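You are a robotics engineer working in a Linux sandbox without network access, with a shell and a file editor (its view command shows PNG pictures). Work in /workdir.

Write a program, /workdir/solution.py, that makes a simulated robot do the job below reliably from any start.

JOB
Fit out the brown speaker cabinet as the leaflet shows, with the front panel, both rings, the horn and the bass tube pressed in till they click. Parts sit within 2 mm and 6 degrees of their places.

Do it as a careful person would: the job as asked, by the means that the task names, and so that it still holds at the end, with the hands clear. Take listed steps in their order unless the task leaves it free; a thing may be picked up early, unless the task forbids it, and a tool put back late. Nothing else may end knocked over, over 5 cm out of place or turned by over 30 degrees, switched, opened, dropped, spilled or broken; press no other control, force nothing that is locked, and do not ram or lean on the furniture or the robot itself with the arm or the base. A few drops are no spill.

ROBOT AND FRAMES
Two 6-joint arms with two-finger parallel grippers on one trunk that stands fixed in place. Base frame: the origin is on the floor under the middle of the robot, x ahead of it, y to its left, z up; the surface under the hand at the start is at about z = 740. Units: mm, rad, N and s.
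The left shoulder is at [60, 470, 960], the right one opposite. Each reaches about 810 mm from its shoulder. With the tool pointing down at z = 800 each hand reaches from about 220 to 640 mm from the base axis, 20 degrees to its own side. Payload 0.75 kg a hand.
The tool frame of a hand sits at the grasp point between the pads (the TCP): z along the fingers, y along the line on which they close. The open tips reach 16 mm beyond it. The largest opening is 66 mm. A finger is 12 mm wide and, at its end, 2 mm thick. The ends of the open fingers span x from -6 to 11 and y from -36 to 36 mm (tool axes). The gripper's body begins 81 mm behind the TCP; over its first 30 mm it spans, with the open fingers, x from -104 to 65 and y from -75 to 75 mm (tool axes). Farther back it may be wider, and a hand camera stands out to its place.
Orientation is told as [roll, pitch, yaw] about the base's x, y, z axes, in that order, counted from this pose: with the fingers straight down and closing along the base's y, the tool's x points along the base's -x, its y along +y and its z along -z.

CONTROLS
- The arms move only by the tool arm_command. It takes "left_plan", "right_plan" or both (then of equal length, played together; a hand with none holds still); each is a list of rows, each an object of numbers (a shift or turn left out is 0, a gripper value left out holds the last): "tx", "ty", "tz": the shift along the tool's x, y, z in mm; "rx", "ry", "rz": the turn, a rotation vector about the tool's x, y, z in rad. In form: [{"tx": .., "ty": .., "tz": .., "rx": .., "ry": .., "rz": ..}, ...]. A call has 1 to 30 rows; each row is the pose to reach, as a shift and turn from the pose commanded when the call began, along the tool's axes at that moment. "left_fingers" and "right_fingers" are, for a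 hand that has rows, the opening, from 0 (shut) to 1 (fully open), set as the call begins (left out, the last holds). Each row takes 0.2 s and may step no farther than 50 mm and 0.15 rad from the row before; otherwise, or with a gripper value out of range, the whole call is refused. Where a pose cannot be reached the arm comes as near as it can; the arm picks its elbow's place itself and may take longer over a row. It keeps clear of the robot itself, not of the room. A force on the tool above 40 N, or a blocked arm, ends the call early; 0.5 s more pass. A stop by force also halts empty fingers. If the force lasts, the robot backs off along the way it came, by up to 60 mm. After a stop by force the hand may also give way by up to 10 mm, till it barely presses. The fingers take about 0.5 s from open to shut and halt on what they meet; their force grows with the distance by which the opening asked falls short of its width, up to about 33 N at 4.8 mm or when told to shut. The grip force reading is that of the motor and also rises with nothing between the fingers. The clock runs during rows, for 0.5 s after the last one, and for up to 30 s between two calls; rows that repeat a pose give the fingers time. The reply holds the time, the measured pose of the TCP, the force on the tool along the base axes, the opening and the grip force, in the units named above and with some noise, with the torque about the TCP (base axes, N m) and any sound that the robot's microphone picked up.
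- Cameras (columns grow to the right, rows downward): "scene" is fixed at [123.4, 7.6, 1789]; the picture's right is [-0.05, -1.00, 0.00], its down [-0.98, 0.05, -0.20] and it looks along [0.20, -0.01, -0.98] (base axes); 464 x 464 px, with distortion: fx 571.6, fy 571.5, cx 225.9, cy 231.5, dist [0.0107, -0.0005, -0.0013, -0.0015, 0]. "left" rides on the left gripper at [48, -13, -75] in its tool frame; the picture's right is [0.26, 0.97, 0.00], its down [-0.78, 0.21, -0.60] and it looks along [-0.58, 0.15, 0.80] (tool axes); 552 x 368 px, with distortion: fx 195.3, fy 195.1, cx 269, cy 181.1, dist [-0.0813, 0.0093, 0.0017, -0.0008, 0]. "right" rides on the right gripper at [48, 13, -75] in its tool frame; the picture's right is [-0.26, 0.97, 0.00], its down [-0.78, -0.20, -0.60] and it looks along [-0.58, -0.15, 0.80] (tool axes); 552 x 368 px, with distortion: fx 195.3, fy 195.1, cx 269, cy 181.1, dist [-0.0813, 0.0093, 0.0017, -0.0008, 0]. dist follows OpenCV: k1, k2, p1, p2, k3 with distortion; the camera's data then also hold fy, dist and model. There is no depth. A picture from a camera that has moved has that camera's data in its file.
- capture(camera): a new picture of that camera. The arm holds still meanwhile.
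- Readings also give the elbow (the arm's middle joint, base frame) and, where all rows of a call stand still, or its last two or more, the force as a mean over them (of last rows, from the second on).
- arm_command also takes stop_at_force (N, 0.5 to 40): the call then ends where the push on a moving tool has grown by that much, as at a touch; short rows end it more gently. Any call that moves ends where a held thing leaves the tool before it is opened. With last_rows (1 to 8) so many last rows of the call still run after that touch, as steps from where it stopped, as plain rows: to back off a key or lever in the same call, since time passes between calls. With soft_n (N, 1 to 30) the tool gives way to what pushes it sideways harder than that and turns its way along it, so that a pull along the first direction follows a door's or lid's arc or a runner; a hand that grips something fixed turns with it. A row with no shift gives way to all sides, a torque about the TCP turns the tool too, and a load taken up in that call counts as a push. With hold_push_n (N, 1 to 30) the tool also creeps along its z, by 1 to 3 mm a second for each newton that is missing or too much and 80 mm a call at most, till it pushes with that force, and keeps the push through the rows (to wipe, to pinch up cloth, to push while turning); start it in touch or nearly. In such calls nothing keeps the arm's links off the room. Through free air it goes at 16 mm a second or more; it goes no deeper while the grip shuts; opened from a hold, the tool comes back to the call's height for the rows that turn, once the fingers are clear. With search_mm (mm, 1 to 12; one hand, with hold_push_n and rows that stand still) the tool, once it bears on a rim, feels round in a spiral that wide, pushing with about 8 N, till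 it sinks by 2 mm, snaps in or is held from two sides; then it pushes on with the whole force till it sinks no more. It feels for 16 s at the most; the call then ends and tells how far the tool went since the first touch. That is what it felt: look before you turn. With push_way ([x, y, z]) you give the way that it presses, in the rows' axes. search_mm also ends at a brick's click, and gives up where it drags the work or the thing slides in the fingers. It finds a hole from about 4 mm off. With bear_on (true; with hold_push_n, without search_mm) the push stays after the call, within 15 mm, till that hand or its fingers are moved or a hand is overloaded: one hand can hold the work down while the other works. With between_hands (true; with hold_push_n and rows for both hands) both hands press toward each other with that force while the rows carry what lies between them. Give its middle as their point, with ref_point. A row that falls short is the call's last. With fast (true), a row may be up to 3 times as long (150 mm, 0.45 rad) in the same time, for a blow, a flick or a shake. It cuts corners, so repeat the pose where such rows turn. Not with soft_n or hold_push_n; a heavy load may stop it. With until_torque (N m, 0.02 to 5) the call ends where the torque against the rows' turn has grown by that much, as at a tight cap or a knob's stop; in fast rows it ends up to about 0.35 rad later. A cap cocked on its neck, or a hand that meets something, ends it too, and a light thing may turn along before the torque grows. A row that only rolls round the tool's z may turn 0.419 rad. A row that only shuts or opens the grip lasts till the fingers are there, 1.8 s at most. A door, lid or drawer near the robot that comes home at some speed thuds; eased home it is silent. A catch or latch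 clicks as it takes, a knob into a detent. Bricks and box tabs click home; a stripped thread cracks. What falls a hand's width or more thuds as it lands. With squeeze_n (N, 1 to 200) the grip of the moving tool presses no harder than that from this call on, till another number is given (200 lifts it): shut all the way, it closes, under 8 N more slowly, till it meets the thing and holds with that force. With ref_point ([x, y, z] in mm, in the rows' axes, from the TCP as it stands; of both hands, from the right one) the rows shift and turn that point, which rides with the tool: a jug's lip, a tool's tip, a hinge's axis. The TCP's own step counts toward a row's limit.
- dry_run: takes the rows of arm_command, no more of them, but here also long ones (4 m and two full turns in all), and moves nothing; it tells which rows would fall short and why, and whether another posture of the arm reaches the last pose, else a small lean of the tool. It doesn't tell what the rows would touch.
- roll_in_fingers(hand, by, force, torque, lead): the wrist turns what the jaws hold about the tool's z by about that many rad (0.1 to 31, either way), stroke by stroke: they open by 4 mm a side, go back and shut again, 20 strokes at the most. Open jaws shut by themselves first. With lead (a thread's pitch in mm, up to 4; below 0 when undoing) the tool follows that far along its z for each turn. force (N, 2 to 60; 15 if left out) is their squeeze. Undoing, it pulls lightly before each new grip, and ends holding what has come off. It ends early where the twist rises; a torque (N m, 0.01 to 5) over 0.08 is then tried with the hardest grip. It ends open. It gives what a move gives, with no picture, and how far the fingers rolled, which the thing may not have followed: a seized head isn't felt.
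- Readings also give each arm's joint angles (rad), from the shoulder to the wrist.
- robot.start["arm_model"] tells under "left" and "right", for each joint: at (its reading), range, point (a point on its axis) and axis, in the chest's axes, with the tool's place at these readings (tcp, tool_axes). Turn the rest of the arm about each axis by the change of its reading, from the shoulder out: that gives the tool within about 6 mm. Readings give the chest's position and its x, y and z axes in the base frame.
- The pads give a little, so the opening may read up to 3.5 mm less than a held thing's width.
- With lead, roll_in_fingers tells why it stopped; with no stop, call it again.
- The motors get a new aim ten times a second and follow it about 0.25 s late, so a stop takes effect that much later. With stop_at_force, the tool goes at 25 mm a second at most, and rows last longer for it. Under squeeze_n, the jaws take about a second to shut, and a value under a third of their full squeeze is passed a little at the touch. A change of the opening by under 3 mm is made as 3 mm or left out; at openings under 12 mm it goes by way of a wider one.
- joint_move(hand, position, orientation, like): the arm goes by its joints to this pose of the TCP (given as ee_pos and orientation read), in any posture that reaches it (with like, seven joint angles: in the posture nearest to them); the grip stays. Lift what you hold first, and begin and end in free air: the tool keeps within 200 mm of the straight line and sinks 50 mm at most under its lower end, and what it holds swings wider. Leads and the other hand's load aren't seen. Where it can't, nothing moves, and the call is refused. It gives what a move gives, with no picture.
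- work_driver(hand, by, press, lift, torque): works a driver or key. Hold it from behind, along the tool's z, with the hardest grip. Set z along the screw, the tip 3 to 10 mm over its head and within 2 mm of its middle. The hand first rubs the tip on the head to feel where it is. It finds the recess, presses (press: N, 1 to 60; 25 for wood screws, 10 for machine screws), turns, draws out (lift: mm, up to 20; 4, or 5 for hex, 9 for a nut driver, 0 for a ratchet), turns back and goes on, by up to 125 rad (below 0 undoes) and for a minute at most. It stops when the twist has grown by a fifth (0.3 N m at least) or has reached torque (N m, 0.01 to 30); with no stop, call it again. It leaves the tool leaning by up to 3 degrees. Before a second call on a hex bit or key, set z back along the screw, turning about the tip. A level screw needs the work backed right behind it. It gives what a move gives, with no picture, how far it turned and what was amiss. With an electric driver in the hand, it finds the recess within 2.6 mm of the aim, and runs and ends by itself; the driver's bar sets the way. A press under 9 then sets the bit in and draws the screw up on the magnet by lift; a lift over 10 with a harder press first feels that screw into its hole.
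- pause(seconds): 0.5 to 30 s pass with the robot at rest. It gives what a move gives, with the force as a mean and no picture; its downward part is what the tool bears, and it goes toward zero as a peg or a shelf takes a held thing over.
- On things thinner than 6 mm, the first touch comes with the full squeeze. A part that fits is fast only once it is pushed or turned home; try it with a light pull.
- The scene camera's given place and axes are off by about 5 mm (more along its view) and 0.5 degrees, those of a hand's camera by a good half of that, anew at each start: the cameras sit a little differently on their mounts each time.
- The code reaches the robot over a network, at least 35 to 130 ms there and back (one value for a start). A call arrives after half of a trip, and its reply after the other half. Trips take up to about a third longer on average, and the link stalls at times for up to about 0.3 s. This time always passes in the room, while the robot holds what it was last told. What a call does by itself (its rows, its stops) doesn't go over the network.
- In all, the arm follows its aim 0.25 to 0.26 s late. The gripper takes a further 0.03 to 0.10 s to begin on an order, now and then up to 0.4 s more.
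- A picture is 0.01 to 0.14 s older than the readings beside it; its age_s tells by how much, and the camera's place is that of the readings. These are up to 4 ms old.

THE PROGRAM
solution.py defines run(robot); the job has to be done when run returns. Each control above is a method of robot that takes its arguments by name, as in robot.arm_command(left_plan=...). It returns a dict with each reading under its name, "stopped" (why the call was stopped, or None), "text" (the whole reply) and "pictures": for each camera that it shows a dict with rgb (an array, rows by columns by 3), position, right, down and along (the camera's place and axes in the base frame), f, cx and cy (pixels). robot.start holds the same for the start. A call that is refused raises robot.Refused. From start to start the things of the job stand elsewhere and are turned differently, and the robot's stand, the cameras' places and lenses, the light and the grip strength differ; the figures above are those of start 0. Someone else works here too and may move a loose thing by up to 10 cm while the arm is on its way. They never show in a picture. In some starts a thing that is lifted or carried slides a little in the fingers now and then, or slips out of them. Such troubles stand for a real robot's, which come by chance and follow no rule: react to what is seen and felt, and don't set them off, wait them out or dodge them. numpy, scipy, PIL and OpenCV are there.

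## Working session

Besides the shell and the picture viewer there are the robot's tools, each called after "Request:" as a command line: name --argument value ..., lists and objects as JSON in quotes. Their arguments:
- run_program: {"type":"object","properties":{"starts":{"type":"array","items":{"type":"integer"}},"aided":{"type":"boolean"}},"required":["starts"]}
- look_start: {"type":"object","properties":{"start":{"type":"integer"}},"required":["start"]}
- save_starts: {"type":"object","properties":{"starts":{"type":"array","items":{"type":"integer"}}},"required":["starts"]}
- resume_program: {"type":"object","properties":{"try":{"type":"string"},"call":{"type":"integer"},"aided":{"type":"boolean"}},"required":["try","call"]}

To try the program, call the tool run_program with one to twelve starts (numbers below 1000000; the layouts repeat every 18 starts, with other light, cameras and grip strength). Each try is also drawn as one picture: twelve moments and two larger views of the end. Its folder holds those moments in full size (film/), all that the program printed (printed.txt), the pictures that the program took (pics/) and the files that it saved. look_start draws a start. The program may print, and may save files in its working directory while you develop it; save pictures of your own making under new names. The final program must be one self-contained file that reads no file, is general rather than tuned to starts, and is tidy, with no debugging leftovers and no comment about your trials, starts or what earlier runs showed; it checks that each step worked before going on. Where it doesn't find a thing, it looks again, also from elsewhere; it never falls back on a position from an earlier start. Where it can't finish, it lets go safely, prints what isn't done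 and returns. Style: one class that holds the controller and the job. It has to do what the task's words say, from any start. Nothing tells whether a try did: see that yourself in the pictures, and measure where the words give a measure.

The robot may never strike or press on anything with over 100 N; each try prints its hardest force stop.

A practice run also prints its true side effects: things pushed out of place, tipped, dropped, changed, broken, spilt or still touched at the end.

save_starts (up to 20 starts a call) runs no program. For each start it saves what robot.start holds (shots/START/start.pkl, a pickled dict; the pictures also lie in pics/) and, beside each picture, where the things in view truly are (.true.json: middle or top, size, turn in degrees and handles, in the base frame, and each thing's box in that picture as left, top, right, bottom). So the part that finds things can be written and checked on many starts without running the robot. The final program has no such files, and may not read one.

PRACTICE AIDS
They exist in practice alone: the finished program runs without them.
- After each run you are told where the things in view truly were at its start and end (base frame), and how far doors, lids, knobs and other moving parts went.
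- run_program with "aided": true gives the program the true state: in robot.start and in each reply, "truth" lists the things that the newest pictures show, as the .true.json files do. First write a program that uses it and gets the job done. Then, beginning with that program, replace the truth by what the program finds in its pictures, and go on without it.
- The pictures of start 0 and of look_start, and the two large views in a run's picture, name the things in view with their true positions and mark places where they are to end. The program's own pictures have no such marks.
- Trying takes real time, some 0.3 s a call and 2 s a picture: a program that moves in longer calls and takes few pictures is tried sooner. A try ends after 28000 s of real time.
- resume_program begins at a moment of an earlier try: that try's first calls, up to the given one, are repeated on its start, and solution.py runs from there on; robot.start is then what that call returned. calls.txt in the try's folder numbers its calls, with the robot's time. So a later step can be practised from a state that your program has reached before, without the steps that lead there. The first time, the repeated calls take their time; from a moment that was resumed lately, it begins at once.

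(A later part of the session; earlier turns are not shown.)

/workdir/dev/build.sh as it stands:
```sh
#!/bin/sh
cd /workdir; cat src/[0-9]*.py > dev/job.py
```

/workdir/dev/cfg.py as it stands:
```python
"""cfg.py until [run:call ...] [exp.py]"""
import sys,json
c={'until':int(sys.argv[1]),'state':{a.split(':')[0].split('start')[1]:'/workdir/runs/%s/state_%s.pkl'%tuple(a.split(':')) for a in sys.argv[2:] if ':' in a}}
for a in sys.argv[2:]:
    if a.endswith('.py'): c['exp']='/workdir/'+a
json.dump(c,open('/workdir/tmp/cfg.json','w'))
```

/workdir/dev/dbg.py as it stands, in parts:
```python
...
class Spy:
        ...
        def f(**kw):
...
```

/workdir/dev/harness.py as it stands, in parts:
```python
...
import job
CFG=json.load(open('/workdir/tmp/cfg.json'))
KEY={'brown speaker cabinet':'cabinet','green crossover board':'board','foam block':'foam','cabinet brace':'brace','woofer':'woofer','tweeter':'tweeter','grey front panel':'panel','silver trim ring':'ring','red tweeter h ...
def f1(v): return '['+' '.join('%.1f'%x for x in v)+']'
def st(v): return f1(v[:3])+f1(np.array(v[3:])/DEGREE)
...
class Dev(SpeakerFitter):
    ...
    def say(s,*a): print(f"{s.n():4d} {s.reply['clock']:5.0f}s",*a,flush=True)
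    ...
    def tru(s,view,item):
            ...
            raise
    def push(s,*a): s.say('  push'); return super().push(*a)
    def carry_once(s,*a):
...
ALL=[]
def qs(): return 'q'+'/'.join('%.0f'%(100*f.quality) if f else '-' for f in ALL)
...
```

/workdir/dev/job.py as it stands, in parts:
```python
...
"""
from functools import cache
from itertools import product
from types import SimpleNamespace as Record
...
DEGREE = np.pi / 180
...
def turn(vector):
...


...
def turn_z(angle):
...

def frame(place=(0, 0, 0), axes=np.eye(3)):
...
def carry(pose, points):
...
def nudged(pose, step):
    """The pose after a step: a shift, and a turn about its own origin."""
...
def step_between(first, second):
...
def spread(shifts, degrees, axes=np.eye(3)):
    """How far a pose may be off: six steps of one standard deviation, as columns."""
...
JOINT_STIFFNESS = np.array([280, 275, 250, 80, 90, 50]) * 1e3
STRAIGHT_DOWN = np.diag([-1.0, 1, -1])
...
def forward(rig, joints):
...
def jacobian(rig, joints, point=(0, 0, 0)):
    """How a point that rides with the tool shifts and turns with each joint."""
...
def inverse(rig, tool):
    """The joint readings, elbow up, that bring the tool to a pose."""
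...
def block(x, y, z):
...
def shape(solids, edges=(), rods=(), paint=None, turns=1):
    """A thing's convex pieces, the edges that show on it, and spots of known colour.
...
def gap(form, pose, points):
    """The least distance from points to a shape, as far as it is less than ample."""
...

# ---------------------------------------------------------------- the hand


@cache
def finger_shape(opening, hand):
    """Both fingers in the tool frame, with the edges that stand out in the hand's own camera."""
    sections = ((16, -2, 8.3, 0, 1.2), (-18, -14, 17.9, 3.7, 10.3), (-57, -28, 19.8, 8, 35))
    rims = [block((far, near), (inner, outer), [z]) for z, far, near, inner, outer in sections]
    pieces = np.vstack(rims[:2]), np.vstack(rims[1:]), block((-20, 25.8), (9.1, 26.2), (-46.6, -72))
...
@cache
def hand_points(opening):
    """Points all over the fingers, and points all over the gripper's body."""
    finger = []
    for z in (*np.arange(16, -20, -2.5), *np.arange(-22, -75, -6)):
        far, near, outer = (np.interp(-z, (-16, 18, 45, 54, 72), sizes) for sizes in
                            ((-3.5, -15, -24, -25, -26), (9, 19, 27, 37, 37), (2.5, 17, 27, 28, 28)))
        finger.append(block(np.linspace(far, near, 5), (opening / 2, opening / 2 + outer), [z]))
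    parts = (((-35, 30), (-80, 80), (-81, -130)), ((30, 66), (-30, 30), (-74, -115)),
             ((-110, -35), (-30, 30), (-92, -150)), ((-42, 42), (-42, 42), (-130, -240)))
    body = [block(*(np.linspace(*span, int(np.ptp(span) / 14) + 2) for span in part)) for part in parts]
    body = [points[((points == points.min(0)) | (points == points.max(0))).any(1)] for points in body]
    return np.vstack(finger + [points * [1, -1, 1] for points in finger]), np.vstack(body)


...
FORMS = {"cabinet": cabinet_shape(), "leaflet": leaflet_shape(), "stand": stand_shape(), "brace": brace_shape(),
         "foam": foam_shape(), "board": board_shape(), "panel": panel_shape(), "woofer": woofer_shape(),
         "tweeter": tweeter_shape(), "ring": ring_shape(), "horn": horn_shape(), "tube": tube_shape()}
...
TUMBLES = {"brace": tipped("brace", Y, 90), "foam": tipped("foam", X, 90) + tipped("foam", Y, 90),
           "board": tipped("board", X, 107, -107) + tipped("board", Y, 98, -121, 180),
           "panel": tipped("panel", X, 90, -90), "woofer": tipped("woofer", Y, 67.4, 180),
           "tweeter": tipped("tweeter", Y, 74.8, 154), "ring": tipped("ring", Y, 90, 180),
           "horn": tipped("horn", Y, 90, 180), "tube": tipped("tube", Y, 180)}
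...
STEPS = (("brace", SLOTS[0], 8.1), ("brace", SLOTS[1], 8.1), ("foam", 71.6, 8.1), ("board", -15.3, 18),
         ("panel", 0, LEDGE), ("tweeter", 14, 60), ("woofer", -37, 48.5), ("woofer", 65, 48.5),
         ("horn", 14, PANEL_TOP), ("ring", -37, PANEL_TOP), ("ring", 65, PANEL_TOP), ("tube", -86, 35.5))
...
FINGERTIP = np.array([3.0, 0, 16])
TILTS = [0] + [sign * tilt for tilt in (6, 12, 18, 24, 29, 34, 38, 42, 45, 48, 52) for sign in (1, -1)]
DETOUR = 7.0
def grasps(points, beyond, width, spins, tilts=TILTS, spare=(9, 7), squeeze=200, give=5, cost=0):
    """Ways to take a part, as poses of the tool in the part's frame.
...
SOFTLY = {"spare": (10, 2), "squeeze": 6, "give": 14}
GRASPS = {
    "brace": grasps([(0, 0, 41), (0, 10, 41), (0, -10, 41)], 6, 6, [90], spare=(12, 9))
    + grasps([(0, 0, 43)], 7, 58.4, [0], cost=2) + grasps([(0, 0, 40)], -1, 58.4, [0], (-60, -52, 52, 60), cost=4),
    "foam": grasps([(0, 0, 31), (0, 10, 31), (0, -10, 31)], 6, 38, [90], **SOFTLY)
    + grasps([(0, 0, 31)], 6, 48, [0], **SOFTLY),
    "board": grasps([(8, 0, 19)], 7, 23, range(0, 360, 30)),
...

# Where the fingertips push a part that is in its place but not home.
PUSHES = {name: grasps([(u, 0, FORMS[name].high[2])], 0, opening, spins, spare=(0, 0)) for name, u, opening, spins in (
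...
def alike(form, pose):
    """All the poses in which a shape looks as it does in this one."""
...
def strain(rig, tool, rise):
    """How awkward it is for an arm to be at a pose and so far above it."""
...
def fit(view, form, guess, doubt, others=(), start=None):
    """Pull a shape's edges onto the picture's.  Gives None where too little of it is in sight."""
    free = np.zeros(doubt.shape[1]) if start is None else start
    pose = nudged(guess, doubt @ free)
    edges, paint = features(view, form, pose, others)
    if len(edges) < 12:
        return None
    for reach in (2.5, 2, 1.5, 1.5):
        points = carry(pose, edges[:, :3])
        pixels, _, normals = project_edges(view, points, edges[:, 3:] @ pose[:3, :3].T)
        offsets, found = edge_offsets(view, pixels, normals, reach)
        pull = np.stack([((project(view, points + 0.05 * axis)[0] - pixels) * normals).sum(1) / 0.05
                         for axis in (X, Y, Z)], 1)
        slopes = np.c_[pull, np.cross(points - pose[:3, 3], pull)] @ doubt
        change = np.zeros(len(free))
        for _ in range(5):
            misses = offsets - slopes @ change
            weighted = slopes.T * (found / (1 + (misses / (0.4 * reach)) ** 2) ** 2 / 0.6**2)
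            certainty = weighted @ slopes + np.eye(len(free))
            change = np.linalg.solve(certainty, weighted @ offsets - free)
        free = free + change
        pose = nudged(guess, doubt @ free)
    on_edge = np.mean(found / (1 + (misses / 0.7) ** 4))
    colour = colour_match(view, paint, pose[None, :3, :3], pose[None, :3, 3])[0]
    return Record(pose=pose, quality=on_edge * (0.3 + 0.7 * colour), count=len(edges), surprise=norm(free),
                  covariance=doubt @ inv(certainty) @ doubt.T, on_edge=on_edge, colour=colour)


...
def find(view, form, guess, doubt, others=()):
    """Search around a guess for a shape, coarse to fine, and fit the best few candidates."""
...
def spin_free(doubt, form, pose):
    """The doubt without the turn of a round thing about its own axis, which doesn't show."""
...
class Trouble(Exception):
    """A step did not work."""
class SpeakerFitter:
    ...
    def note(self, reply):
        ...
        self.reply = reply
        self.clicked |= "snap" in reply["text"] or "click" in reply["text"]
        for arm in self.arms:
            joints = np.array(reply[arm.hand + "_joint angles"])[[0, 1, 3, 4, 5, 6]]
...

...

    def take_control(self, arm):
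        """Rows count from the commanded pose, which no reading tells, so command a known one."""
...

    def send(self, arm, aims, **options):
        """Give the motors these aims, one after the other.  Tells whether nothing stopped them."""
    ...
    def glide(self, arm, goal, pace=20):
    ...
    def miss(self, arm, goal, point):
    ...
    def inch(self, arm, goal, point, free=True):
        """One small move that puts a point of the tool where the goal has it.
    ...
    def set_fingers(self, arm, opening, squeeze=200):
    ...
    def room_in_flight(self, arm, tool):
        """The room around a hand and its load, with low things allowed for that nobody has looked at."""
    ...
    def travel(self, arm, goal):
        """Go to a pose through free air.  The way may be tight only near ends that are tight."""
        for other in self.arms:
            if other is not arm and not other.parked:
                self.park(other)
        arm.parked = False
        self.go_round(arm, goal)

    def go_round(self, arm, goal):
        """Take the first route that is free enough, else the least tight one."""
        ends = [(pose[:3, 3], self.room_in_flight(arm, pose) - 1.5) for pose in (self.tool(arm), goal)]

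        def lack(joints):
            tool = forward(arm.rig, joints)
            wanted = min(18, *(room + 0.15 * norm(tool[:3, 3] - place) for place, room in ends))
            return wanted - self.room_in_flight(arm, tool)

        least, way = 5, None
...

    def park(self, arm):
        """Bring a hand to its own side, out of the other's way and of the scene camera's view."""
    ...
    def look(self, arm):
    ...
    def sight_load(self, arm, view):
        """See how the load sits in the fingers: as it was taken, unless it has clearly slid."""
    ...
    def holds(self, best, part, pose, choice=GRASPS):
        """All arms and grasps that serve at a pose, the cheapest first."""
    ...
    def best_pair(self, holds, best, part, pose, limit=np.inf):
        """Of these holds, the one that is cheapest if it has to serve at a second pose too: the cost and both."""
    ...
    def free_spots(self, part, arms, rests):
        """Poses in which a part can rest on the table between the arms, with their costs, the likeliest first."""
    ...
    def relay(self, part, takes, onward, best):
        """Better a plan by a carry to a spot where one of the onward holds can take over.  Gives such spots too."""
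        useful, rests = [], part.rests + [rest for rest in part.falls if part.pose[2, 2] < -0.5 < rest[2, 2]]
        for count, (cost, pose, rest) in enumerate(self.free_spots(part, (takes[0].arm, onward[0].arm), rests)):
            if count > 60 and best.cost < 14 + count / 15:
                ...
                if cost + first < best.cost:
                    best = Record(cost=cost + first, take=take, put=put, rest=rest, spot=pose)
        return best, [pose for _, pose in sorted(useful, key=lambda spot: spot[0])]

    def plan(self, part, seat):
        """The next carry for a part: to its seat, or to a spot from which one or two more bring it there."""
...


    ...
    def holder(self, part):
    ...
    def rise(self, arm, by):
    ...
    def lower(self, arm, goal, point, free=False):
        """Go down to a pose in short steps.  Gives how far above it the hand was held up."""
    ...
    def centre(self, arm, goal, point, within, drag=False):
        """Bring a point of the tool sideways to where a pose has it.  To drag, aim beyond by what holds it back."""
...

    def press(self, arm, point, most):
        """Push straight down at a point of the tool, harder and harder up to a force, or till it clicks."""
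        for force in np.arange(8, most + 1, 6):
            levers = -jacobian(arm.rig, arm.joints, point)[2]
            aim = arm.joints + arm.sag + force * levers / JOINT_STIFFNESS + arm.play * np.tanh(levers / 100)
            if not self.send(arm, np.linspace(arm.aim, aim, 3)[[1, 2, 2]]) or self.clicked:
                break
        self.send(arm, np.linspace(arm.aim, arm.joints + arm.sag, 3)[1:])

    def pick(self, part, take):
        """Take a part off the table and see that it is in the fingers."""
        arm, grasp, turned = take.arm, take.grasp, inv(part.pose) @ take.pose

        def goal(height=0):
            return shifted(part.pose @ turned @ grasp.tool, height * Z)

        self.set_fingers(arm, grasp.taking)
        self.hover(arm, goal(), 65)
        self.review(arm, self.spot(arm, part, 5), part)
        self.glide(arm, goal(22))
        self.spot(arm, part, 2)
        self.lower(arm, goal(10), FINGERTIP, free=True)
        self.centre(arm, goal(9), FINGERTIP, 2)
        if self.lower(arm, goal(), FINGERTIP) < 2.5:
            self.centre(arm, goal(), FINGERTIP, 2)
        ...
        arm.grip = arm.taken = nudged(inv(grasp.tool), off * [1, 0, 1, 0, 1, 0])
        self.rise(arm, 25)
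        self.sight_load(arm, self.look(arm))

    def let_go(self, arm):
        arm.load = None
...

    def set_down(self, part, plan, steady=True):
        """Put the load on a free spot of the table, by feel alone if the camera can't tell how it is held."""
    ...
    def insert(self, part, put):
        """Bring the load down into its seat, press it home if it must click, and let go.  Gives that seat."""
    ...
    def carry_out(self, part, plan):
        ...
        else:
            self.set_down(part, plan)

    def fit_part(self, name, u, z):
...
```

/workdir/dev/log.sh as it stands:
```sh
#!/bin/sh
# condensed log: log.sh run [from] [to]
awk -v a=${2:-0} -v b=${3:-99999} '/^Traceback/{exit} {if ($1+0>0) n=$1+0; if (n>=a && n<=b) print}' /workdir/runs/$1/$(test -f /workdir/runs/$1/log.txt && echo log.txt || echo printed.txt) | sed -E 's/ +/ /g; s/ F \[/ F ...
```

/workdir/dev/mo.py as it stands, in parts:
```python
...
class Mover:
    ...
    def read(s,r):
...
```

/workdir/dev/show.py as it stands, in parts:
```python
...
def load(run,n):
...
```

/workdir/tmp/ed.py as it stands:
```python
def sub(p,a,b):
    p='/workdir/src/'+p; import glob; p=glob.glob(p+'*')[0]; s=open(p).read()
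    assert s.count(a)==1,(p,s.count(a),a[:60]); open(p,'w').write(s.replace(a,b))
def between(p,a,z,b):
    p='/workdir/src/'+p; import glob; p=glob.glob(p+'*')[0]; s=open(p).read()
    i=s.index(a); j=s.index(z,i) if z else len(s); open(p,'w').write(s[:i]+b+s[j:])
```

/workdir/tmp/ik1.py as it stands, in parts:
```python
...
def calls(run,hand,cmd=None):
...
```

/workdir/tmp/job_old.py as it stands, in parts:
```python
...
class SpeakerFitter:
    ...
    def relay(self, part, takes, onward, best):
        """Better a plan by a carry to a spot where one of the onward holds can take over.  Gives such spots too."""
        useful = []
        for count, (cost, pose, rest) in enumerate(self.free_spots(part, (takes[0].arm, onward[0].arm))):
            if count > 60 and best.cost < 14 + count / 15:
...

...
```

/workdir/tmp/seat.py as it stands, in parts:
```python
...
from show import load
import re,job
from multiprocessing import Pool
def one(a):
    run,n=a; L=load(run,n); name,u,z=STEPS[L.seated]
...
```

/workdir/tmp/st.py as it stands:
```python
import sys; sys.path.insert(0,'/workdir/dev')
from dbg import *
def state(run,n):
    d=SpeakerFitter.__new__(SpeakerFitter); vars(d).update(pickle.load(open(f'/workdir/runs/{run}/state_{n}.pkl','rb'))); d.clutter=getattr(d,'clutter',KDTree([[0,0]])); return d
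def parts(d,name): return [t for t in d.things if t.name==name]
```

```bash
cd /workdir; sh dev/log.sh 050_start106 290 420 | grep -v "load q" | cut -c1-190 | head -48; echo; sh dev/log.sh 050_start91 105 147 | cut -c1-150; grep -B3 -A1 "heard: snap" runs/050_start112/log.txt | grep -E "snap|press" | cut -c1-110
```

```text
292 lower left 0.3 calls 7 miss [-0.9 -0.9 -0.3][-0.1 0.2 0] F[-1.4 -1.1 3.4]
301 seated q74/69/71 [0.4 -1 -0.4][0 0.2 -0.5] T[550 -46 766] y-87 t0 z[748, 784]
301 STATE 3 board
301 plan board 9.5 left w23 tilt 0 drop 0 relay [332.8 -4.6] (1s)
315 lower left -1.5 calls 4 miss [-0.3 -0.2 1.5][0.2 0.9 -0.2] F[1.2 -0.1 0.4]
316 shut w21.3 32.8
318 load SLID q65/76 [-0.1 0.6 0][-1.2 -2.2 0.1] w21.3 T[564 267 773] y-50 t1 z[761, 784]
329 lower left 3.1 calls 4 miss [-0.6 1.5 -3.1][0.6 0.1 0.2] F[-3.3 6.5 8.7]
332 sight board q0.84 n180 [0.3 -1.8 0.4][-0.3 -0.1 -0.6] T[324 2 751] y-180 t0 z[740, 762]
332 STATE again
332 plan board 2.5 right w23 tilt 6 drop 0 seat (0s)
338 sight board q0.75 n176 [0.4 1.7 0.9][0 -0.1 0.1] T[324 2 751] y-180 t0 z[740, 762]
347 lower left -0.6 calls 3 miss [-0.5 0.7 0.6][0.1 0.1 0.1] F[0.5 1.2 0.4]
348 shut w22.4 33.0
353 sight cabinet q0.76 n964 [-0.1 -2.4 -0.6][0.1 -0.1 0] T[478 -49 771] y-87 t0 z[740, 802]
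353 load SLID q71/78 [0.3 0.3 -0.4][-0.8 -2.2 0.1] w22.4 T[464 -53 841] y-87 t2 z[829, 853]
367 load SLID q70/85 [0.2 -0.2 0.7][1.5 3.2 0.1] w22.4 T[462 -55 781] y-86 t3 z[769, 793]
370 lined up 16 [-0.3 -0.6 2.2][-0.1 -0.3 -0.1] F[1.5 1.6 1.7]
375 lower left 1.6 calls 5 miss [-0.2 -2.8 -1.6][-0.7 0.4 0.1] F[3.7 5.6 7.5]
378 seated q77/67/83 [-0.4 -1.4 2.3][-9.6 -1.1 -2.8] T[462 -55 772] y-90 t9 z[758, 785]
378 push
391 lower left 3.1 calls 5 miss [-0.8 -1.5 -3.1][-0.4 0.3 -0.1] F[-2.9 -2 6.7]
394 press False [0.2 0.4 0.1][0.3 0 -0.1] [3.4 1.8 12.3]z801.4 [0.5 0.8 15.5]z801.4 [-1.6 -2.3 1.4]z801.9
397 seated q70/70/81 [0.1 0.3 0.3][-8 -0.4 -2.1] T[462 -55 772] y-90 t9 z[758, 785]
397 push
411 lower left 5.1 calls 5 miss [-0.9 -0.8 -5.1][-0.4 -0.1 -0.1] F[-2.9 -2 7.4]
414 press False [0.5 0.6 0.2][0.3 -0.4 0.1] [2.4 2.7 12.6]z802 [-2.3 -0.9 15.5]z801.9 [2.7 3.5 1.5]z802.4
417 seated q67/72/84 [0.7 1.4 -0.2][-7.5 0.2 0.7] T[463 -53 772] y-87 t8 z[758, 785]
Trying again: the board isn't home.
417 STATE again
417 plan board 3.4 right w23 tilt 12 drop 0 seat (0s)
420 sight board q0.76 n139 [-0.3 -0.8 1.7][-1.4 -1.4 -1.4] T[463 -53 772] y-87 t8 z[758, 785]

105 lower left 0.6 calls 14 miss [-0.2 0.7 -0.6][0.3 0.4 0] F[0.8 0.9 8.7]
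108 seated q82/78 [0.4 -0.1 0.1][0 0.2 -0.2] T[338 -155 771] y87 t0 z[748, 795]
108 STATE 1 brace
108 plan brace 13 left w58 tilt 12 drop 0 relay [285 4] (2s)
115 sight brace q0.87 n129 [-1.8 -2.6 1][-0.1 -0.3 0] T[506 37 768] y-90 t0 z[745, 792]
124 lower left 4.4 calls 5 miss [-1.2 2.2 -4.4][0.7 0.6 0.1] F[0.4 -1.2 0.9]
Trying again: the fingers missed the brace.
125 STATE again
127 plan brace 13.2 left w58 tilt 18 drop 0 relay [285 20] (2s)
142 lower left -2.3 calls 4 miss [0.2 -0.2 2.3][0 0.2 0] F[-0.7 2.5 1.6]
143 shut w57.6 28.4
145 load SLID q85/95 [0.1 0.1 0.3][0.3 -0.8 0.1] w57.6 T[507 37 792] y-90 t0 z[768, 816]
[421]  heard: snap
 422   658s   press True [-0.3 -0.5 -0.8][-0.1 -0.0 0.1] [-1.4 -0.3 13.0]z828.8 [1.7 2.0 16.3]z828.7 [1.5 1.3 
[567]  heard: snap
 568   835s   press True [-0.7 -0.4 -1.1][0.1 0.1 -0.2] [1.3 0.3 13.7]z829.4 [1.8 0.6 16.8]z829.4 [1.8 0.4 22.
[608]  heard: snap
 609   884s   press True [-0.2 -0.2 -0.5][-0.0 0.1 -0.1] [-0.9 0.0 11.6]z828.5 [-0.8 -0.7 16.9]z828.3 [0.0 0.4
[610]  heard: snap
[641]  heard: snap
 642   922s   press True [-0.5 -0.1 -1.1][0.0 -0.0 -0.1] [2.9 2.3 13.6]z829.6 [0.5 0.0 17.9]z829.5 [1.2 0.9 21
[728]  heard: snap
 729  1048s   press True [-0.4 -0.6 -1.0][-0.0 0.1 -0.0] [0.0 1.1 12.7]z836.8 [0.3 0.2 14.9]z836.7 [1.9 2.4 21
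```

```bash
cd /workdir; sh dev/log.sh 050_start106 420 520 | grep -v "load q" | cut -c1-260 | head -24; sh dev/log.sh 050_start112 600 615 | cut -c1-260; grep -n -i "snap" runs/050_start112/calls.txt | head; sed -n '606,612p' runs/050_start112/calls.txt | cut -c1-250
```

```text
420 sight board q0.76 n139 [-0.3 -0.8 1.7][-1.4 -1.4 -1.4] T[463 -53 772] y-87 t8 z[758, 785]
429 lower left -0.6 calls 3 miss [-0.1 0 0.6][0.4 0.1 0.3] F[-2.6 -3.2 1.8]
430 shut w22.2 33.3
432 load SLID q45/72 [-0.8 1.1 -0.8][-3.1 -1.7 -0.9] w22.2 T[463 -53 795] y-87 t8 z[781, 809]
450 lined up 15 [-0.5 0 -0.4][-0.2 0 -0.2] F[0.1 -0.2 1]
455 lower left 0.3 calls 5 miss [0.1 0.1 -0.3][-0.2 -0.1 -0.1] F[-3.6 -4.6 2.3]
458 seated q75/76/69 [-0.4 -0.6 -0.2][-0.3 -0.1 0.4] T[461 -51 769] y-87 t0 z[758, 780]
458 STATE 4 panel
458 plan panel 3.1 right w59 tilt 6 drop 4 seat (0s)
462 sight panel q0.91 n280 [1.5 -0.9 -0.5][0 0.3 0.2] T[429 -186 748] y-115 t0 z[740, 756]
472 lower left 0.3 calls 3 miss [1.1 1.1 -0.3][0.3 -0.2 -0.1] F[-1 -0.6 1.4]
473 shut w58.1 33.6
495 lined up 17 [0.5 0.6 2.1][0.2 -0.2 0.1] F[1.5 0.9 -0.3]
497 lower left -2.1 calls 2 miss [0 0.3 2.1][0.1 0.1 -0.1] F[2 1 2.2]
500 seated q88/90/90 [0.4 0 1.4][0.1 0.2 -0.3] T[477 -49 805] y-87 t0 z[797, 813]
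500 push
513 lower left 2.2 calls 6 miss [-0.9 -1.1 -2.2][-0.1 0.5 0] F[0.3 1.7 9.1]
[516] heard: snap
517 press True [-0.3 -0.5 -0.7][0.2 -0.4 0.2] [1.9 1.7 12.6]z832 [2.9 2.5 17.3]z831.8 [3.9 3.5 20.1]z831 [3 2.8 1.5]z831.4
519 STATE 5 tweeter
519 plan tweeter 5.7 right w32 tilt 12 drop 7 seat (1s)
600 lined up 7 [-0.6 -0.2 2][-0.2 0.1 -0.2] F[1 0.3 1.7]
605 lower left 0.9 calls 5 miss [-0.3 -0.1 -0.9][0.1 0.2 -0.1] F[-2 -2.6 10.4]
[608] heard: snap
[609] heard: pop
609 press True [-0.2 -0.2 -0.5][0 0.1 -0.1] [-0.9 0 11.6]z828.5 [-0.8 -0.7 16.9]z828.3 [0 0.4 24.4]z827.8 [-1.1 -0.4 2.1]z828.1
[610] heard: snap
611 STATE 10 ring
611 plan ring 2.3 right w59 tilt 0 drop 0 seat (1s)
606 880.3 s arm_command
607 881.5 s arm_command
608 882.7 s arm_command
609 883.7 s arm_command
610 884.7 s arm_command
611 886.8 s arm_command
612 888.5 s arm_command
```

```bash
cd /workdir; grep -h -o "heard:.*" runs/*/log.txt runs/*/printed.txt 2>/dev/null | sort | uniq -c | sort -rn | head -20; grep -l "pop" runs/*/log.txt; python3 - <<'E'
import pickle
C=pickle.load(open('/workdir/runs/050_start112/calls.pkl','rb'))
for n in range(606,612):
    name,kw,r=C[n-1]; print(n,{k:(v if not k.endswith('plan') else [round(x,2) for x in v[-1].values()]) for k,v in kw.items()}, r['right_ee_pos'], r['right_orientation'], r['right_ft_force'], r['right_ft_torque'], r['right_width'],[l for l in r['text'].split('\n') if 'heard' in l])
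E
```

```text
    131 heard: snap
      3 heard: thud
      1 heard: thud | stopped in row 7 (right hand): the held thing left the tool; the commanded pose is now the measured one
      1 heard: thud | stopped in row 12 (right hand): the held thing left the tool; the commanded pose is now the measured one
      1 heard: pop
runs/050_start112/log.txt
606 {'right_plan': [3.08, -4.62, 3.08, 0.01, 0.02, 0.01]} [374.9, -138.6, 828.5] [0.009, -0.011, 0.326] [-0.9, 0.0, 11.6] [0.04, 0.16, 0.06] 57.1 []
607 {'right_plan': [2.99, -1.67, 6.1, 0.01, 0.01, 0.0]} [374.9, -138.8, 828.3] [0.009, -0.011, 0.326] [-0.8, -0.7, 16.9] [0.06, 0.1, 0.02] 57.1 []
608 {'right_plan': [3.26, -1.86, 6.04, 0.01, 0.02, 0.0]} [374.8, -139.0, 827.8] [0.009, -0.009, 0.326] [0.0, 0.4, 24.4] [0.26, 0.39, 0.08] 57.1 ['heard: snap']
609 {'right_plan': [-12.91, 6.76, -27.63, -0.03, -0.06, 0.0]} [374.6, -138.9, 828.1] [0.009, -0.009, 0.325] [-1.1, -0.4, 2.1] [0.09, 0.05, 0.05] 57.1 ['heard: pop']
610 {'right_plan': [-0.0, -0.0, 0.0, -0.0, 0.0, 0.0], 'squeeze_n': 200, 'right_fingers': 0.9939393939393939} [374.9, -138.6, 828.3] [0.01, -0.011, 0.325] [0.1, 0.7, -1.0] [-0.06, 0.0, -0.02] 66.1 ['heard: snap']
611 {'right_plan': [-1.76, 4.93, -43.35, -0.01, -0.01, -0.01]} [373.8, -138.6, 862.6] [0.01, -0.009, 0.326] [1.2, 0.4, -2.0] [0.02, -0.06, 0.0] 66.1 []
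```

```bash
cd /workdir; cp -r src src_bak_2340; python3 - <<'E'
import sys; sys.path.insert(0,'/workdir/tmp')
from ed import *
sub('10','from functools import cache\n','import re\nfrom functools import cache\n')
sub('40','''        self.clicked |= "snap" in reply["text"] or "click" in reply["text"]
''','''        for sound in re.findall("snap|click|pop", reply["text"]):
            self.clicked = sound != "pop"
''')
between('70','    def press(','    def pick(','''    def press(self, arm, point, most):
        """Push straight down at a point of the tool, harder and harder up to a force or a click, and ease off."""
        def bear(force):
            levers = -jacobian(arm.rig, arm.joints, point)[2]
            return arm.joints + arm.sag + force * levers / JOINT_STIFFNESS, arm.play * np.tanh(levers / 100)

        for force in np.arange(8, most + 1, 6):
            if not self.send(arm, np.linspace(arm.aim, sum(bear(force)), 3)[[1, 2, 2]]) or self.clicked:
                break
        self.send(arm, np.linspace(arm.aim, bear(3)[0], 3)[1:])

    def close_on(self, part, take, turned):
        """Shut the fingers on a part, which they centre and square, and check its width."""
        arm, grasp = take.arm, take.grasp
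        self.set_fingers(arm, 0, grasp.squeeze)
        if not -grasp.give < arm.opening - grasp.width < 2.5:
            self.set_fingers(arm, grasp.taking)
            raise Trouble(f"the fingers missed the {part.name}")
        off = step_between(inv(grasp.tool), inv(self.tool(arm)) @ part.pose @ turned)
        arm.load, arm.grasp, arm.doubts, arm.setbacks = part, grasp, 0, 0
        arm.grip = arm.taken = nudged(inv(grasp.tool), off * [1, 0, 1, 0, 1, 0])

''')
between('70','        if self.lower(arm, goal(), FINGERTIP) < 2.5:','        self.rise(arm, 25)','''        if self.lower(arm, goal(), FINGERTIP) > 2.5:
            raise Trouble(f"the fingers don't get down beside the {part.name}")
        self.centre(arm, goal(), FINGERTIP, 2)
        self.close_on(part, take, turned)
''')
sub('70','''    def let_go(self, arm):''','''    def hand_over(self, part, plan):
        """Hold the load out for the other hand, and part the hands again whether that one gets it or not."""
        giver, taker = plan.take.arm, plan.put.arm
        self.travel(giver, plan.spot @ inv(giver.grip))
        self.sight_load(giver, self.look(giver))
        self.set_fingers(taker, plan.put.grasp.taking)
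        giver.load, taker.parked = None, False
        try:
            self.reach_for(part, plan.put, giver, inv(plan.spot) @ plan.put.pose)
            self.let_go(giver)
            part.rest = part.rests[-1]
        finally:
            empty = giver if taker.load else taker
            giver.load = None if taker.load else part
            self.glide(empty, self.tool(empty) @ frame(-HAND_ROOM * Z), 12)
            self.park(empty)
        self.sight_load(taker, self.look(taker))

    def reach_for(self, part, take, giver, turned):
        """Come at a part in the other hand's fingers along the tool's axis, by sight, and take it."""
        def goal(back=0):
            return part.pose @ turned @ take.grasp.tool @ frame(-back * Z)

        arm, fingers = take.arm, finger_shape(round(giver.opening, 1), giver.hand)
        self.go_round(arm, goal(HAND_ROOM))
        for slack, back in ((7, 25), (2, 10)):
            doubt = spin_free(spread([slack] * 3, [1 + slack / 3] * 3), part.form, part.pose)
            found = find(self.look(arm), part.form, part.pose, doubt, [(fingers, part.pose @ inv(giver.grip))])
            if not found or found.quality < 0.42:
                raise Trouble(f"the {arm.hand} camera doesn't see the {part.name} in the other hand")
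            part.pose = found.pose
            self.glide(arm, goal(back), 12)
        for back in (5, 0, 0):
            self.inch(arm, goal(back), FINGERTIP, free=False)
        self.close_on(part, take, turned)

    def let_go(self, arm):''')
# hand shape
between('15','@cache\ndef hand_points','    finger = []','''@cache
def hand_shape(opening):
    return shape(finger_shape(opening, "right").solids + [block(*part) for part in HAND_BODY])


@cache
def hand_points(opening):
    """Points all over the fingers, and points all over the gripper's body."""
''')
between('15','    parts = (((-35','    body = [points[','''    body = [block(*(np.linspace(*span, int(np.ptp(span) / 14) + 2) for span in part)) for part in HAND_BODY]
''')
sub('15','''the hand


@cache''','''the hand

HAND_BODY = (((-35, 30), (-80, 80), (-81, -130)), ((30, 66), (-30, 30), (-74, -115)),
             ((-110, -35), (-30, 30), (-92, -150)), ((-42, 42), (-42, 42), (-130, -240)))
HAND_ROOM = 60.0


@cache''')
# rescues
sub('25',' + grasps([(0, 0, 40)], -1, 58.4, [0], (-60, -52, 52, 60), cost=4),',',')
sub('25','''# Where the fingertips push''','''
def rescues(name, waist):
    """Ways to take a part that has tumbled: from above and across its waist, along one of its own axes."""
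    form, found = FORMS[name], []
    for rest, spin, beyond in product(TUMBLES[name], range(0, 360, 90), (4, 2, 0.5, -1)):
        across = turn_z(spin * DEGREE)[:, 1] @ rest[:3, :3]
        width = np.ptp(form.corners @ across) if name != "tube" else 23.1
        if np.abs(across).max() > 0.99 and width < 60 and (form.turns or spin % 180 == 0):
            for grasp in grasps([carry(rest, np.array(waist))], beyond, width, [spin], TILTS[:1] + TILTS[3:16:4]
                                + TILTS[4:17:4], cost=4 - beyond, **(SOFTLY if name == "foam" else {})):
                grasp.tool = inv(rest) @ grasp.tool
                found.append(grasp)
    return found


RESCUES = {name: rescues(name, (u, 0, z)) for name, u, z in (
    ("brace", 0, 23.25), ("foam", 0, 18), ("board", 0, 0.5), ("panel", -7, 8), ("tweeter", 0, 14.6),
    ("woofer", 0, 26.2), ("horn", 0, 7), ("ring", 0, 5), ("tube", 0, 10))}

# Where the fingertips push''')
sub('40','''        ends = [(pose[:3, 3], self.room_in_flight(arm, pose) - 1.5) for pose in (self.tool(arm), goal)]

        def lack(joints):
            tool = forward(arm.rig, joints)
            wanted = min(18, *(room + 0.15 * norm(tool[:3, 3] - place) for place, room in ends))
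            return wanted - self.room_in_flight(arm, tool)
''','''        other = self.other(arm)

        def room_at(tool):
            points = carry(tool, np.vstack(hand_points(round(arm.opening))))
            return min(self.room_in_flight(arm, tool), gap(hand_shape(round(other.opening)), self.tool(other), points))

        def lack(joints):
            tool = forward(arm.rig, joints)
            return min(18, *(room + 0.15 * norm(tool[:3, 3] - place) for place, room in ends)) - room_at(tool)

        ends = [(pose[:3, 3], room_at(pose) - 1.5) for pose in (self.tool(arm), goal)]''')
sub('40','''        for other in self.arms:
            if other is not arm and not other.parked:
                self.park(other)
''','''        if not self.other(arm).parked:
            self.park(self.other(arm))
''')
sub('40','''    def take_control(''','''    def other(self, arm):
        return self.arms[arm is self.arms[0]]

    def take_control(''')
sub('60','''        useful, rests = [], part.rests + [rest for rest in part.falls if part.pose[2, 2] < -0.5 < rest[2, 2]]
        for count, (cost, pose, rest) in enumerate(self.free_spots(part, (takes[0].arm, onward[0].arm), rests)):''','''        useful = []
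        for count, (cost, pose, rest) in enumerate(self.free_spots(part, (takes[0].arm, onward[0].arm), part.rests)):''')
sub('60','best = Record(cost=cost + first, take=take, put=put, rest=rest, spot=pose)','best = Record(cost=cost + first, take=take, put=put, rest=rest, spot=pose)')
between('60','    def plan(self','',r'''    def meetings(self, part, take):
        """The upright grasps in which the other hand can take a part out of this one's fingers, the best first."""
        giving, found = hand_shape(round(take.grasp.width)), []
        for grasp, turned in product(GRASPS[part.name], alike(part.form, frame())):
            if grasp.tool[2, 2] < -0.99:
                tool, points = inv(take.grasp.tool) @ turned @ grasp.tool, np.vstack(hand_points(round(grasp.taking)))
                room = min(gap(giving, frame(), carry(tool @ frame(-back * Z), points)) for back in (0, 25))
                if room > 4:
                    found.append(Record(cost=grasp.cost + 20 / room + self.chance.random(), grasp=grasp, turned=turned))
        return sorted(found, key=lambda meeting: meeting.cost)

    def plan_hand_over(self, part, takes):
        """A carry that ends in the air, where the other hand takes the part from its top."""
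        best = Record(cost=np.inf)
        for take in takes[:4]:
            giver, taker = take.arm, self.other(take.arm)
            leans = [turn(-np.sign(taker.rig.shoulder[1]) * lean * X) for lean in (0, 0.4, 0.8, 1.2)]
            places = block((300, 370, 440), (-70, 0, 70), (900, 980))
            for meeting, lean, spin, place in product(self.meetings(part, take)[:4], leans, range(12), places):
                tool = frame(place, lean @ turn_z(spin * np.pi / 6) @ STRAIGHT_DOWN)
                pose = tool @ inv(meeting.turned @ meeting.grasp.tool)
                cost, poses = take.cost + meeting.cost, ((taker, tool), (giver, pose @ take.grasp.tool))
                for (arm, tool), back in product(poses, (0, HAND_ROOM)):
                    if cost < best.cost:
                        cost += strain(arm.rig, tool @ frame(-back * Z), 25) / 4
                if cost < best.cost and all(self.room_in_flight(*hand) > 22 for hand in poses):
                    put = Record(arm=taker, grasp=meeting.grasp, pose=pose @ meeting.turned, drop=0)
                    best = Record(cost=cost, take=take, put=put, rest=part.rests[-1], spot=pose)
        best.cost += 5 * DETOUR
        return best

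    def plan_carry(self, part, takes, goal):
        """A carry to the goal, or to a spot from which one or two more bring a part there."""
        cost, take, put = self.best_pair(takes, self.best_seating, part, goal)
        best = Record(cost=cost, take=take, put=put, rest=None)
        if takes and cost > takes[0].cost + DETOUR and (onward := self.holds(self.best_seating, part, goal)):
            best, spots = self.relay(part, takes, onward, best)
            for spot in spots[:4]:
                if best.cost == np.inf and (onward := self.holds(self.best_put, part, spot)):
                    best = self.relay(part, takes, onward, best)[0]
        return best

    def plan(self, part, seat):
        """The next carry for a part.  One that has tumbled is turned upright between the hands."""
        arm = self.holder(part)
        takes = [Record(arm=arm, grasp=arm.grasp, cost=0)] if arm else self.holds(self.best_take, part, part.pose)
        if not any(part.rest is rest for rest in part.falls):
            best = self.plan_carry(part, takes, self.cabinet.pose @ seat)
            if best.cost < np.inf:
                return best
        if not arm:
            takes = self.holds(self.best_take, part, part.pose, RESCUES) + takes
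        return self.plan_hand_over(part, takes)

''')
sub('80','''        else:
            self.set_down(part, plan)''','''        elif plan.put.arm is plan.take.arm:
            self.set_down(part, plan)
        else:
            self.hand_over(part, plan)''')
sub('80','for _ in range(5):\n            if self.keep','for _ in range(7):\n            if self.keep')
E
sh dev/build.sh; cat dev/t_plan.py; cat > tmp/q.py <<'E'
from st import *
print({k:len(v) for k,v in RESCUES.items()})
for run,n,name,k in (('049_start72',220,'brace',1),('049_start84',143,'brace',1),('049_start88',521,'tweeter',5)):
    d=state(run,n); p=parts(d,name)[0]; t=time.time()
    print(run,p.pose[:3,3],p.pose[:3,2],[p.rest is r for r in p.falls])
    T=d.holds(d.best_take,p,p.pose,RESCUES); print(len(T),[(t.arm.hand,round(t.cost,1),round(t.grasp.width)) for t in T[:4]])
    P=d.plan(p,frame((STEPS[k][1],0,STEPS[k][2]))); print(P.cost,time.time()-t)
    if P.cost<np.inf:
        for h,pose in((P.take,P.take.pose),(P.take,P.spot),(P.put,P.put.pose)):
            tool=pose@h.grasp.tool; print('  ',h.arm.hand,h.grasp.width,tool[:3,3],tool[:3,2],inverse(h.arm.rig,tool))
E
OMP_NUM_THREADS=1 python3 tmp/q.py
```

```text
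from dbg import *
import sys
from multiprocessing import Pool
class Fake: pass
def make(s):
    r=Fake(); r.start=start(s); d=SpeakerFitter(r); T=true_things(layout(s)); D=dict(T)
    d.cabinet.pose=D['cabinet']; d.leaflet.pose=D.get('leaflet',frame([*{6:(655,-90),9:(610,-110),16:(655,-50),17:(555,-90)}.get(s,(0,0)),740]))
    d.things+=[thing(n,p) for n,p in T if n not in('cabinet','leaflet')]
    d.edge=[t['centre'][0] for t in layout(s) if 'heat' in t['name']][0]-132
    for a in d.arms: a.calibrated=True
    C=np.array([c for t in layout(s) if t['name'] in('black heat sink','orange scrap tray','red fuse') for c in block(*(np.linspace(-w/2,w/2,6) for w in t['size'][1::-1]),[0])+t['centre']])
    d.clutter=KDTree(C[:,:2])
    return d
def job(s):
    d=make(s); out=[]
    for name,u,z in STEPS:
        seat=frame((u,0,z)); t0=time.time(); parts=[t for t in d.things if t.name==name]
        plans=[d.plan(p,seat) for p in parts]; k=np.argmin([p.cost for p in plans]); part,p=parts[k],plans[k]; txt=name[:2]
        for leg in range(3):
            if p.cost==np.inf: txt+=' FAIL'; break
            tl=lambda P: np.arccos(-(P@p.take.grasp.tool)[2,2].clip(-1,1))/DEGREE
            txt+=f" {p.take.arm.hand[0]}{(str(round(tl(p.take.pose)))+'/' if name=='tube' else '')}{tl(p.put.pose):.0f}:{p.cost:.0f}"+(f'd{p.put.drop}' if p.put.drop>3 else '')
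            if p.rest is None: break
            part.pose=p.put.pose; p=d.plan(part,seat)
        d.things=[t for t in d.things if t is not part]; d.cabinet.form=merged((d.cabinet.form,frame()),(part.form,seat)); out.append(txt+(f" ({time.time()-t0:.0f}s)" if time.time()-t0>5 else ''))
    return f"{s:2d} "+'|'.join(out)
if __name__=='__main__':
    with Pool(2) as P:
        for r in P.imap(job,[int(a) for a in sys.argv[1:]] or range(18)): print(r,flush=True)
{'brace': 144, 'foam': 288, 'board': 504, 'panel': 144, 'tweeter': 144, 'woofer': 144, 'horn': 144, 'ring': 144, 'tube': 72}
049_start72 [515.78 159.33 742.9 ] [ 0.91 -0.4   0.  ] [True]
4 [('left', np.float64(6.3), 58), ('left', np.float64(7.0), 58), ('left', np.float64(7.6), 58), ('left', np.float64(7.8), 58)]
46.2883313689786 2.7837257385253906
   left 58.00000000000001 [531.42 152.43 757.44] [ 0.19 -0.08 -0.98] [ 0.63  0.87  1.25 -0.12  0.84 -2.91]
   left 58.00000000000001 [305.5  104.36 966.9 ] [-0.02 -0.83 -0.56] [0.7  0.06 2.15 1.29 0.76 1.15]
   right 6 [300.  70. 980.] [-0.    0.72 -0.7 ] [ 1.03  0.42  1.45  0.69  0.66 -2.54]
049_start84 [618.78  91.42 742.9 ] [0.94 0.33 0.  ] [True]
0 []
inf 0.07585287094116211
049_start88 [ 429.14 -269.77  762.66] [ 0.25 -0.36 -0.9 ] [False, True]
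92 [('right', np.float64(0.8), 32), ('right', np.float64(0.8), 32), ('right', np.float64(0.9), 32), ('right', np.float64(0.9), 32)]
45.281063313559024 5.9820263385772705
   right 31.6 [ 435.99 -279.42  760.65] [-0.12  0.17 -0.98] [0.37 0.61 1.76 0.34 0.85 1.16]
   right 31.6 [437.84  52.05 983.49] [-0.08  0.95 -0.29] [ 0.7   0.69  1.26  1.56  0.91 -1.85]
   left 31.6 [440.  70. 980.] [-0.   -0.93 -0.36] [ 0.51  0.41  1.73  1.47  0.98 -0.47]
```

```bash
cd /workdir; python3 - <<'E'
p='/workdir/dev/harness.py'; s=open(p).read()
s=s.replace("    def push(s,*a):","""    def reach_for(s,part,take,giver,turned):
        b=part.pose; ALL.clear()
        try: super().reach_for(part,take,giver,turned)
        finally: s.say('  reach',qs(),*[st(step_between(b,f.pose)) for f in ALL if f],'miss',st(s.miss(take.arm,part.pose@turned@take.grasp.tool,FINGERTIP)),'F',f1(s.reply[take.arm.hand+'_ft_force']),s.tru(s,part))
    def push(s,*a):""")
open(p,'w').write(s)
E
python3 dev/cfg.py 2 049_start72:220; ls runs/049_start72/state* runs/049_start88/state* | tail -22 | tr '\n' ' '
```

```text
runs/049_start72/state_190.pkl runs/049_start72/state_209.pkl runs/049_start72/state_220.pkl runs/049_start72/state_54.pkl runs/049_start72/state_78.pkl runs/049_start72/state_95.pkl runs/049_start88/state_132.pkl runs/049_start88/state_165.pkl runs/049_start88/state_230.pkl runs/049_start88/state_258.pkl runs/049_start88/state_287.pkl runs/049_start88/state_330.pkl runs/049_start88/state_364.pkl runs/049_start88/state_387.pkl runs/049_start88/state_394.pkl runs/049_start88/state_422.pkl runs/049_start88/state_448.pkl runs/049_start88/state_468.pkl runs/049_start88/state_521.pkl runs/049_start88/state_61.pkl 
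```

Request:
resume_program --try "049_start72" --call 220 --aided true

```text
start 72: the program ran to its end; ended at 565 s after 113 calls; force stops 0; side effects: none; picture: runs/051_start72/film.png
truly, at the start (base frame, mm): brown speaker cabinet middle [386.0, 8.0, 771.0], turned -84.0 degrees; green crossover board middle [288.0, 217.0, 751.0], turned -8.0 degrees; foam block middle [556.0, 309.0, 758.0], turned 2.0 degrees; cabinet brace middle [467.0, 205.0, 768.0], turned -94.0 degrees; cabinet brace middle [515.0, 202.0, 768.0], turned -94.0 degrees; woofer middle [290.0, -226.0, 756.0], turned -108.0 degrees; woofer middle [402.0, -222.0, 756.0], turned 99.0 degrees; tweeter middle [311.0, -343.0, 752.0], turned -127.0 degrees; grey front panel middle [386.0, -129.0, 748.0], turned -94.0 degrees; silver trim ring middle [305.0, 117.0, 745.0], turned -148.0 degrees; silver trim ring middle [397.0, 106.0, 745.0], turned -86.0 degrees; red tweeter horn middle [471.0, 109.0, 747.0], turned -95.0 degrees; black bass tube middle [380.0, 209.0, 754.0], turned 141.0 degrees; speaker leaflet middle [620.0, 26.0, 887.0], turned -93.0 degrees; black heat sink middle [375.0, 395.0, 758.0], turned -82.0 degrees; brace stand middle [491.0, 204.0, 748.0], turned -94.0 degrees
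truly, at the end (base frame, mm): brown speaker cabinet middle [385.0, 14.0, 771.0], turned -86.0 degrees; green crossover board middle [288.0, 217.0, 751.0], turned -8.0 degrees; foam block middle [556.0, 309.0, 758.0], turned 2.0 degrees; cabinet brace middle [319.0, 10.0, 771.0], turned -86.0 degrees; cabinet brace middle [421.0, 17.0, 771.0], turned -86.0 degrees; woofer middle [290.0, -226.0, 756.0], turned -108.0 degrees; woofer middle [402.0, -222.0, 756.0], turned 99.0 degrees; tweeter middle [311.0, -343.0, 752.0], turned -127.0 degrees; grey front panel middle [386.0, -129.0, 748.0], turned -94.0 degrees; silver trim ring middle [305.0, 117.0, 745.0], turned -148.0 degrees; silver trim ring middle [397.0, 106.0, 745.0], turned -86.0 degrees; red tweeter horn middle [471.0, 109.0, 747.0], turned -95.0 degrees; black bass tube middle [380.0, 209.0, 754.0], turned 141.0 degrees; black keypad middle [418.0, -545.0, 783.0], turned -90.0 degrees; red fuse middle [310.0, 445.0, 756.0], turned -90.0 degrees; red front cover middle [445.0, -545.0, 780.0], turned -90.0 degrees
Trying again: the brace has slid in the fingers.
Trying again: the brace has slid in the fingers.
 333   564s pictures 67 real 151 cpu 13 MB 185
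```

```bash
cd /workdir; sh dev/log.sh 051_start72 | cut -c1-220; cd dev; R=70 python3 show.py 051_start72 $(ls ../runs/051_start72/v*.pkl | sed -E 's/.*v([0-9]+).pkl/\1r/' | sort -n | sed -n '3,8p')
```

```text
220 STATE 1 brace
220 STATE again
220 plan brace 46.3 left w58 tilt 46 drop 0 relay [307.3 106.4] (3s)
224 sight brace q0.66 n131 [0.1 -1 3.3][0 0 1.4] T[531 155 746] y-112 t97 z[740, 752]
232 lower left -3 calls 3 miss [1.7 -0.9 3][-0.3 -0.3 -0.1] F[-2.3 1.9 0.5]
233 shut w57.4 33.2
235 load SLID q54/82 [0.9 0.1 -3.9][1.4 -7.3 0.6] w57.4 T[532 155 772] y-112 t96 z[766, 778]
Trying again: the brace has slid in the fingers.
236 plan brace 40.4 left w58 tilt 46 drop 0 relay [432.7 36.4] (1s)
241 load q68/70 [0 0 0.1][-0.1 0.1 0.1] w57.4 T[429 22 883] y-176 t45 z[862, 904]
252 shut w5.2 32.9
252 reach q83/85 [0.2 2.4 -6.9][-2.9 2.1 -1.1] [1.9 2.7 -4.8][-0.3 -0.2 -1.8] miss [-0.7 -0.6 -0.8][-0.2 0.1 0.1] F[-2.3 -3.1 1.5] T[428 23 884] y-176 t45 z[863, 905]
257 load SLID q31/86 [1.8 -0.4 -2.4][-0.6 1.6 -0.2] w5.2 T[428 23 884] y-176 t46 z[863, 905]
257 plan brace 8 right w6 tilt 6 drop 0 relay [382.4 -64] (2s)
259 load SLID q80/91 [0.5 0.5 -4.6][0.8 -0.1 -0.1] w5.2 T[378 -59 811] y-165 t1 z[788, 835]
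Trying again: the brace has slid in the fingers.
259 plan brace 8.1 right w6 tilt 8 drop 0 relay [334.4 -72] (2s)
261 load q89/89 [0 0 0][0 0.1 0] w5.2 T[331 -68 806] y-179 t0 z[783, 830]
270 lower left 3.3 calls 5 miss [-0.3 -0.4 -3.3][-0.1 0.2 -0.1] F[-4.2 -6.3 14]
273 STATE again
273 plan brace 2.7 right w6 tilt 12 drop 0 seat (0s)
276 sight brace q0.91 n157 [0.3 -0.2 -1.7][0.1 -0.1 0.1] T[330 -68 763] y-179 t0 z[740, 787]
278 sight brace q0.86 n170 [-0.4 0 1.3][0 0.1 -0.1] T[330 -68 763] y-179 t0 z[740, 787]
286 lower left 0.1 calls 5 miss [0 0.6 -0.1][0.3 0.4 0] F[-1.2 -1.4 0.8]
287 shut w4.8 33.1
289 load SLID q88/96 [-0.2 0.3 -1.9][-0.1 -0.2 -0.6] w4.8 T[332 -66 791] y-179 t1 z[768, 815]
292 load q76/78 [0 0 0.1][0.1 0.1 0] w4.8 T[421 15 855] y-86 t1 z[831, 879]
297 load q82/84 [0 0 0.1][0 -0.2 0.1] w4.8 T[420 16 833] y-86 t1 z[810, 857]
304 load q79/82 [0.1 0 0.1][0.1 0 0.1] w4.8 T[420 17 834] y-86 t1 z[811, 858]
313 load q79/81 [0.1 0 0.1][0.1 -0.8 0.1] w4.8 T[421 16 832] y-86 t1 z[809, 856]
315 lined up 22 [0.7 0.7 0.9][-0.5 0.2 0.1] F[-1.7 -1.4 0.4]
328 lower left 2 calls 13 miss [-0.3 -0.5 -2][-0.2 -0.1 -0.2] F[-2.2 -3.5 7.5]
331 seated q84/92 [0.5 -0.2 0][0.1 0.3 -0.2] T[421 17 771] y-86 t0 z[748, 795]
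331 STATE end
333 pictures 67 MB 185
drawn
```

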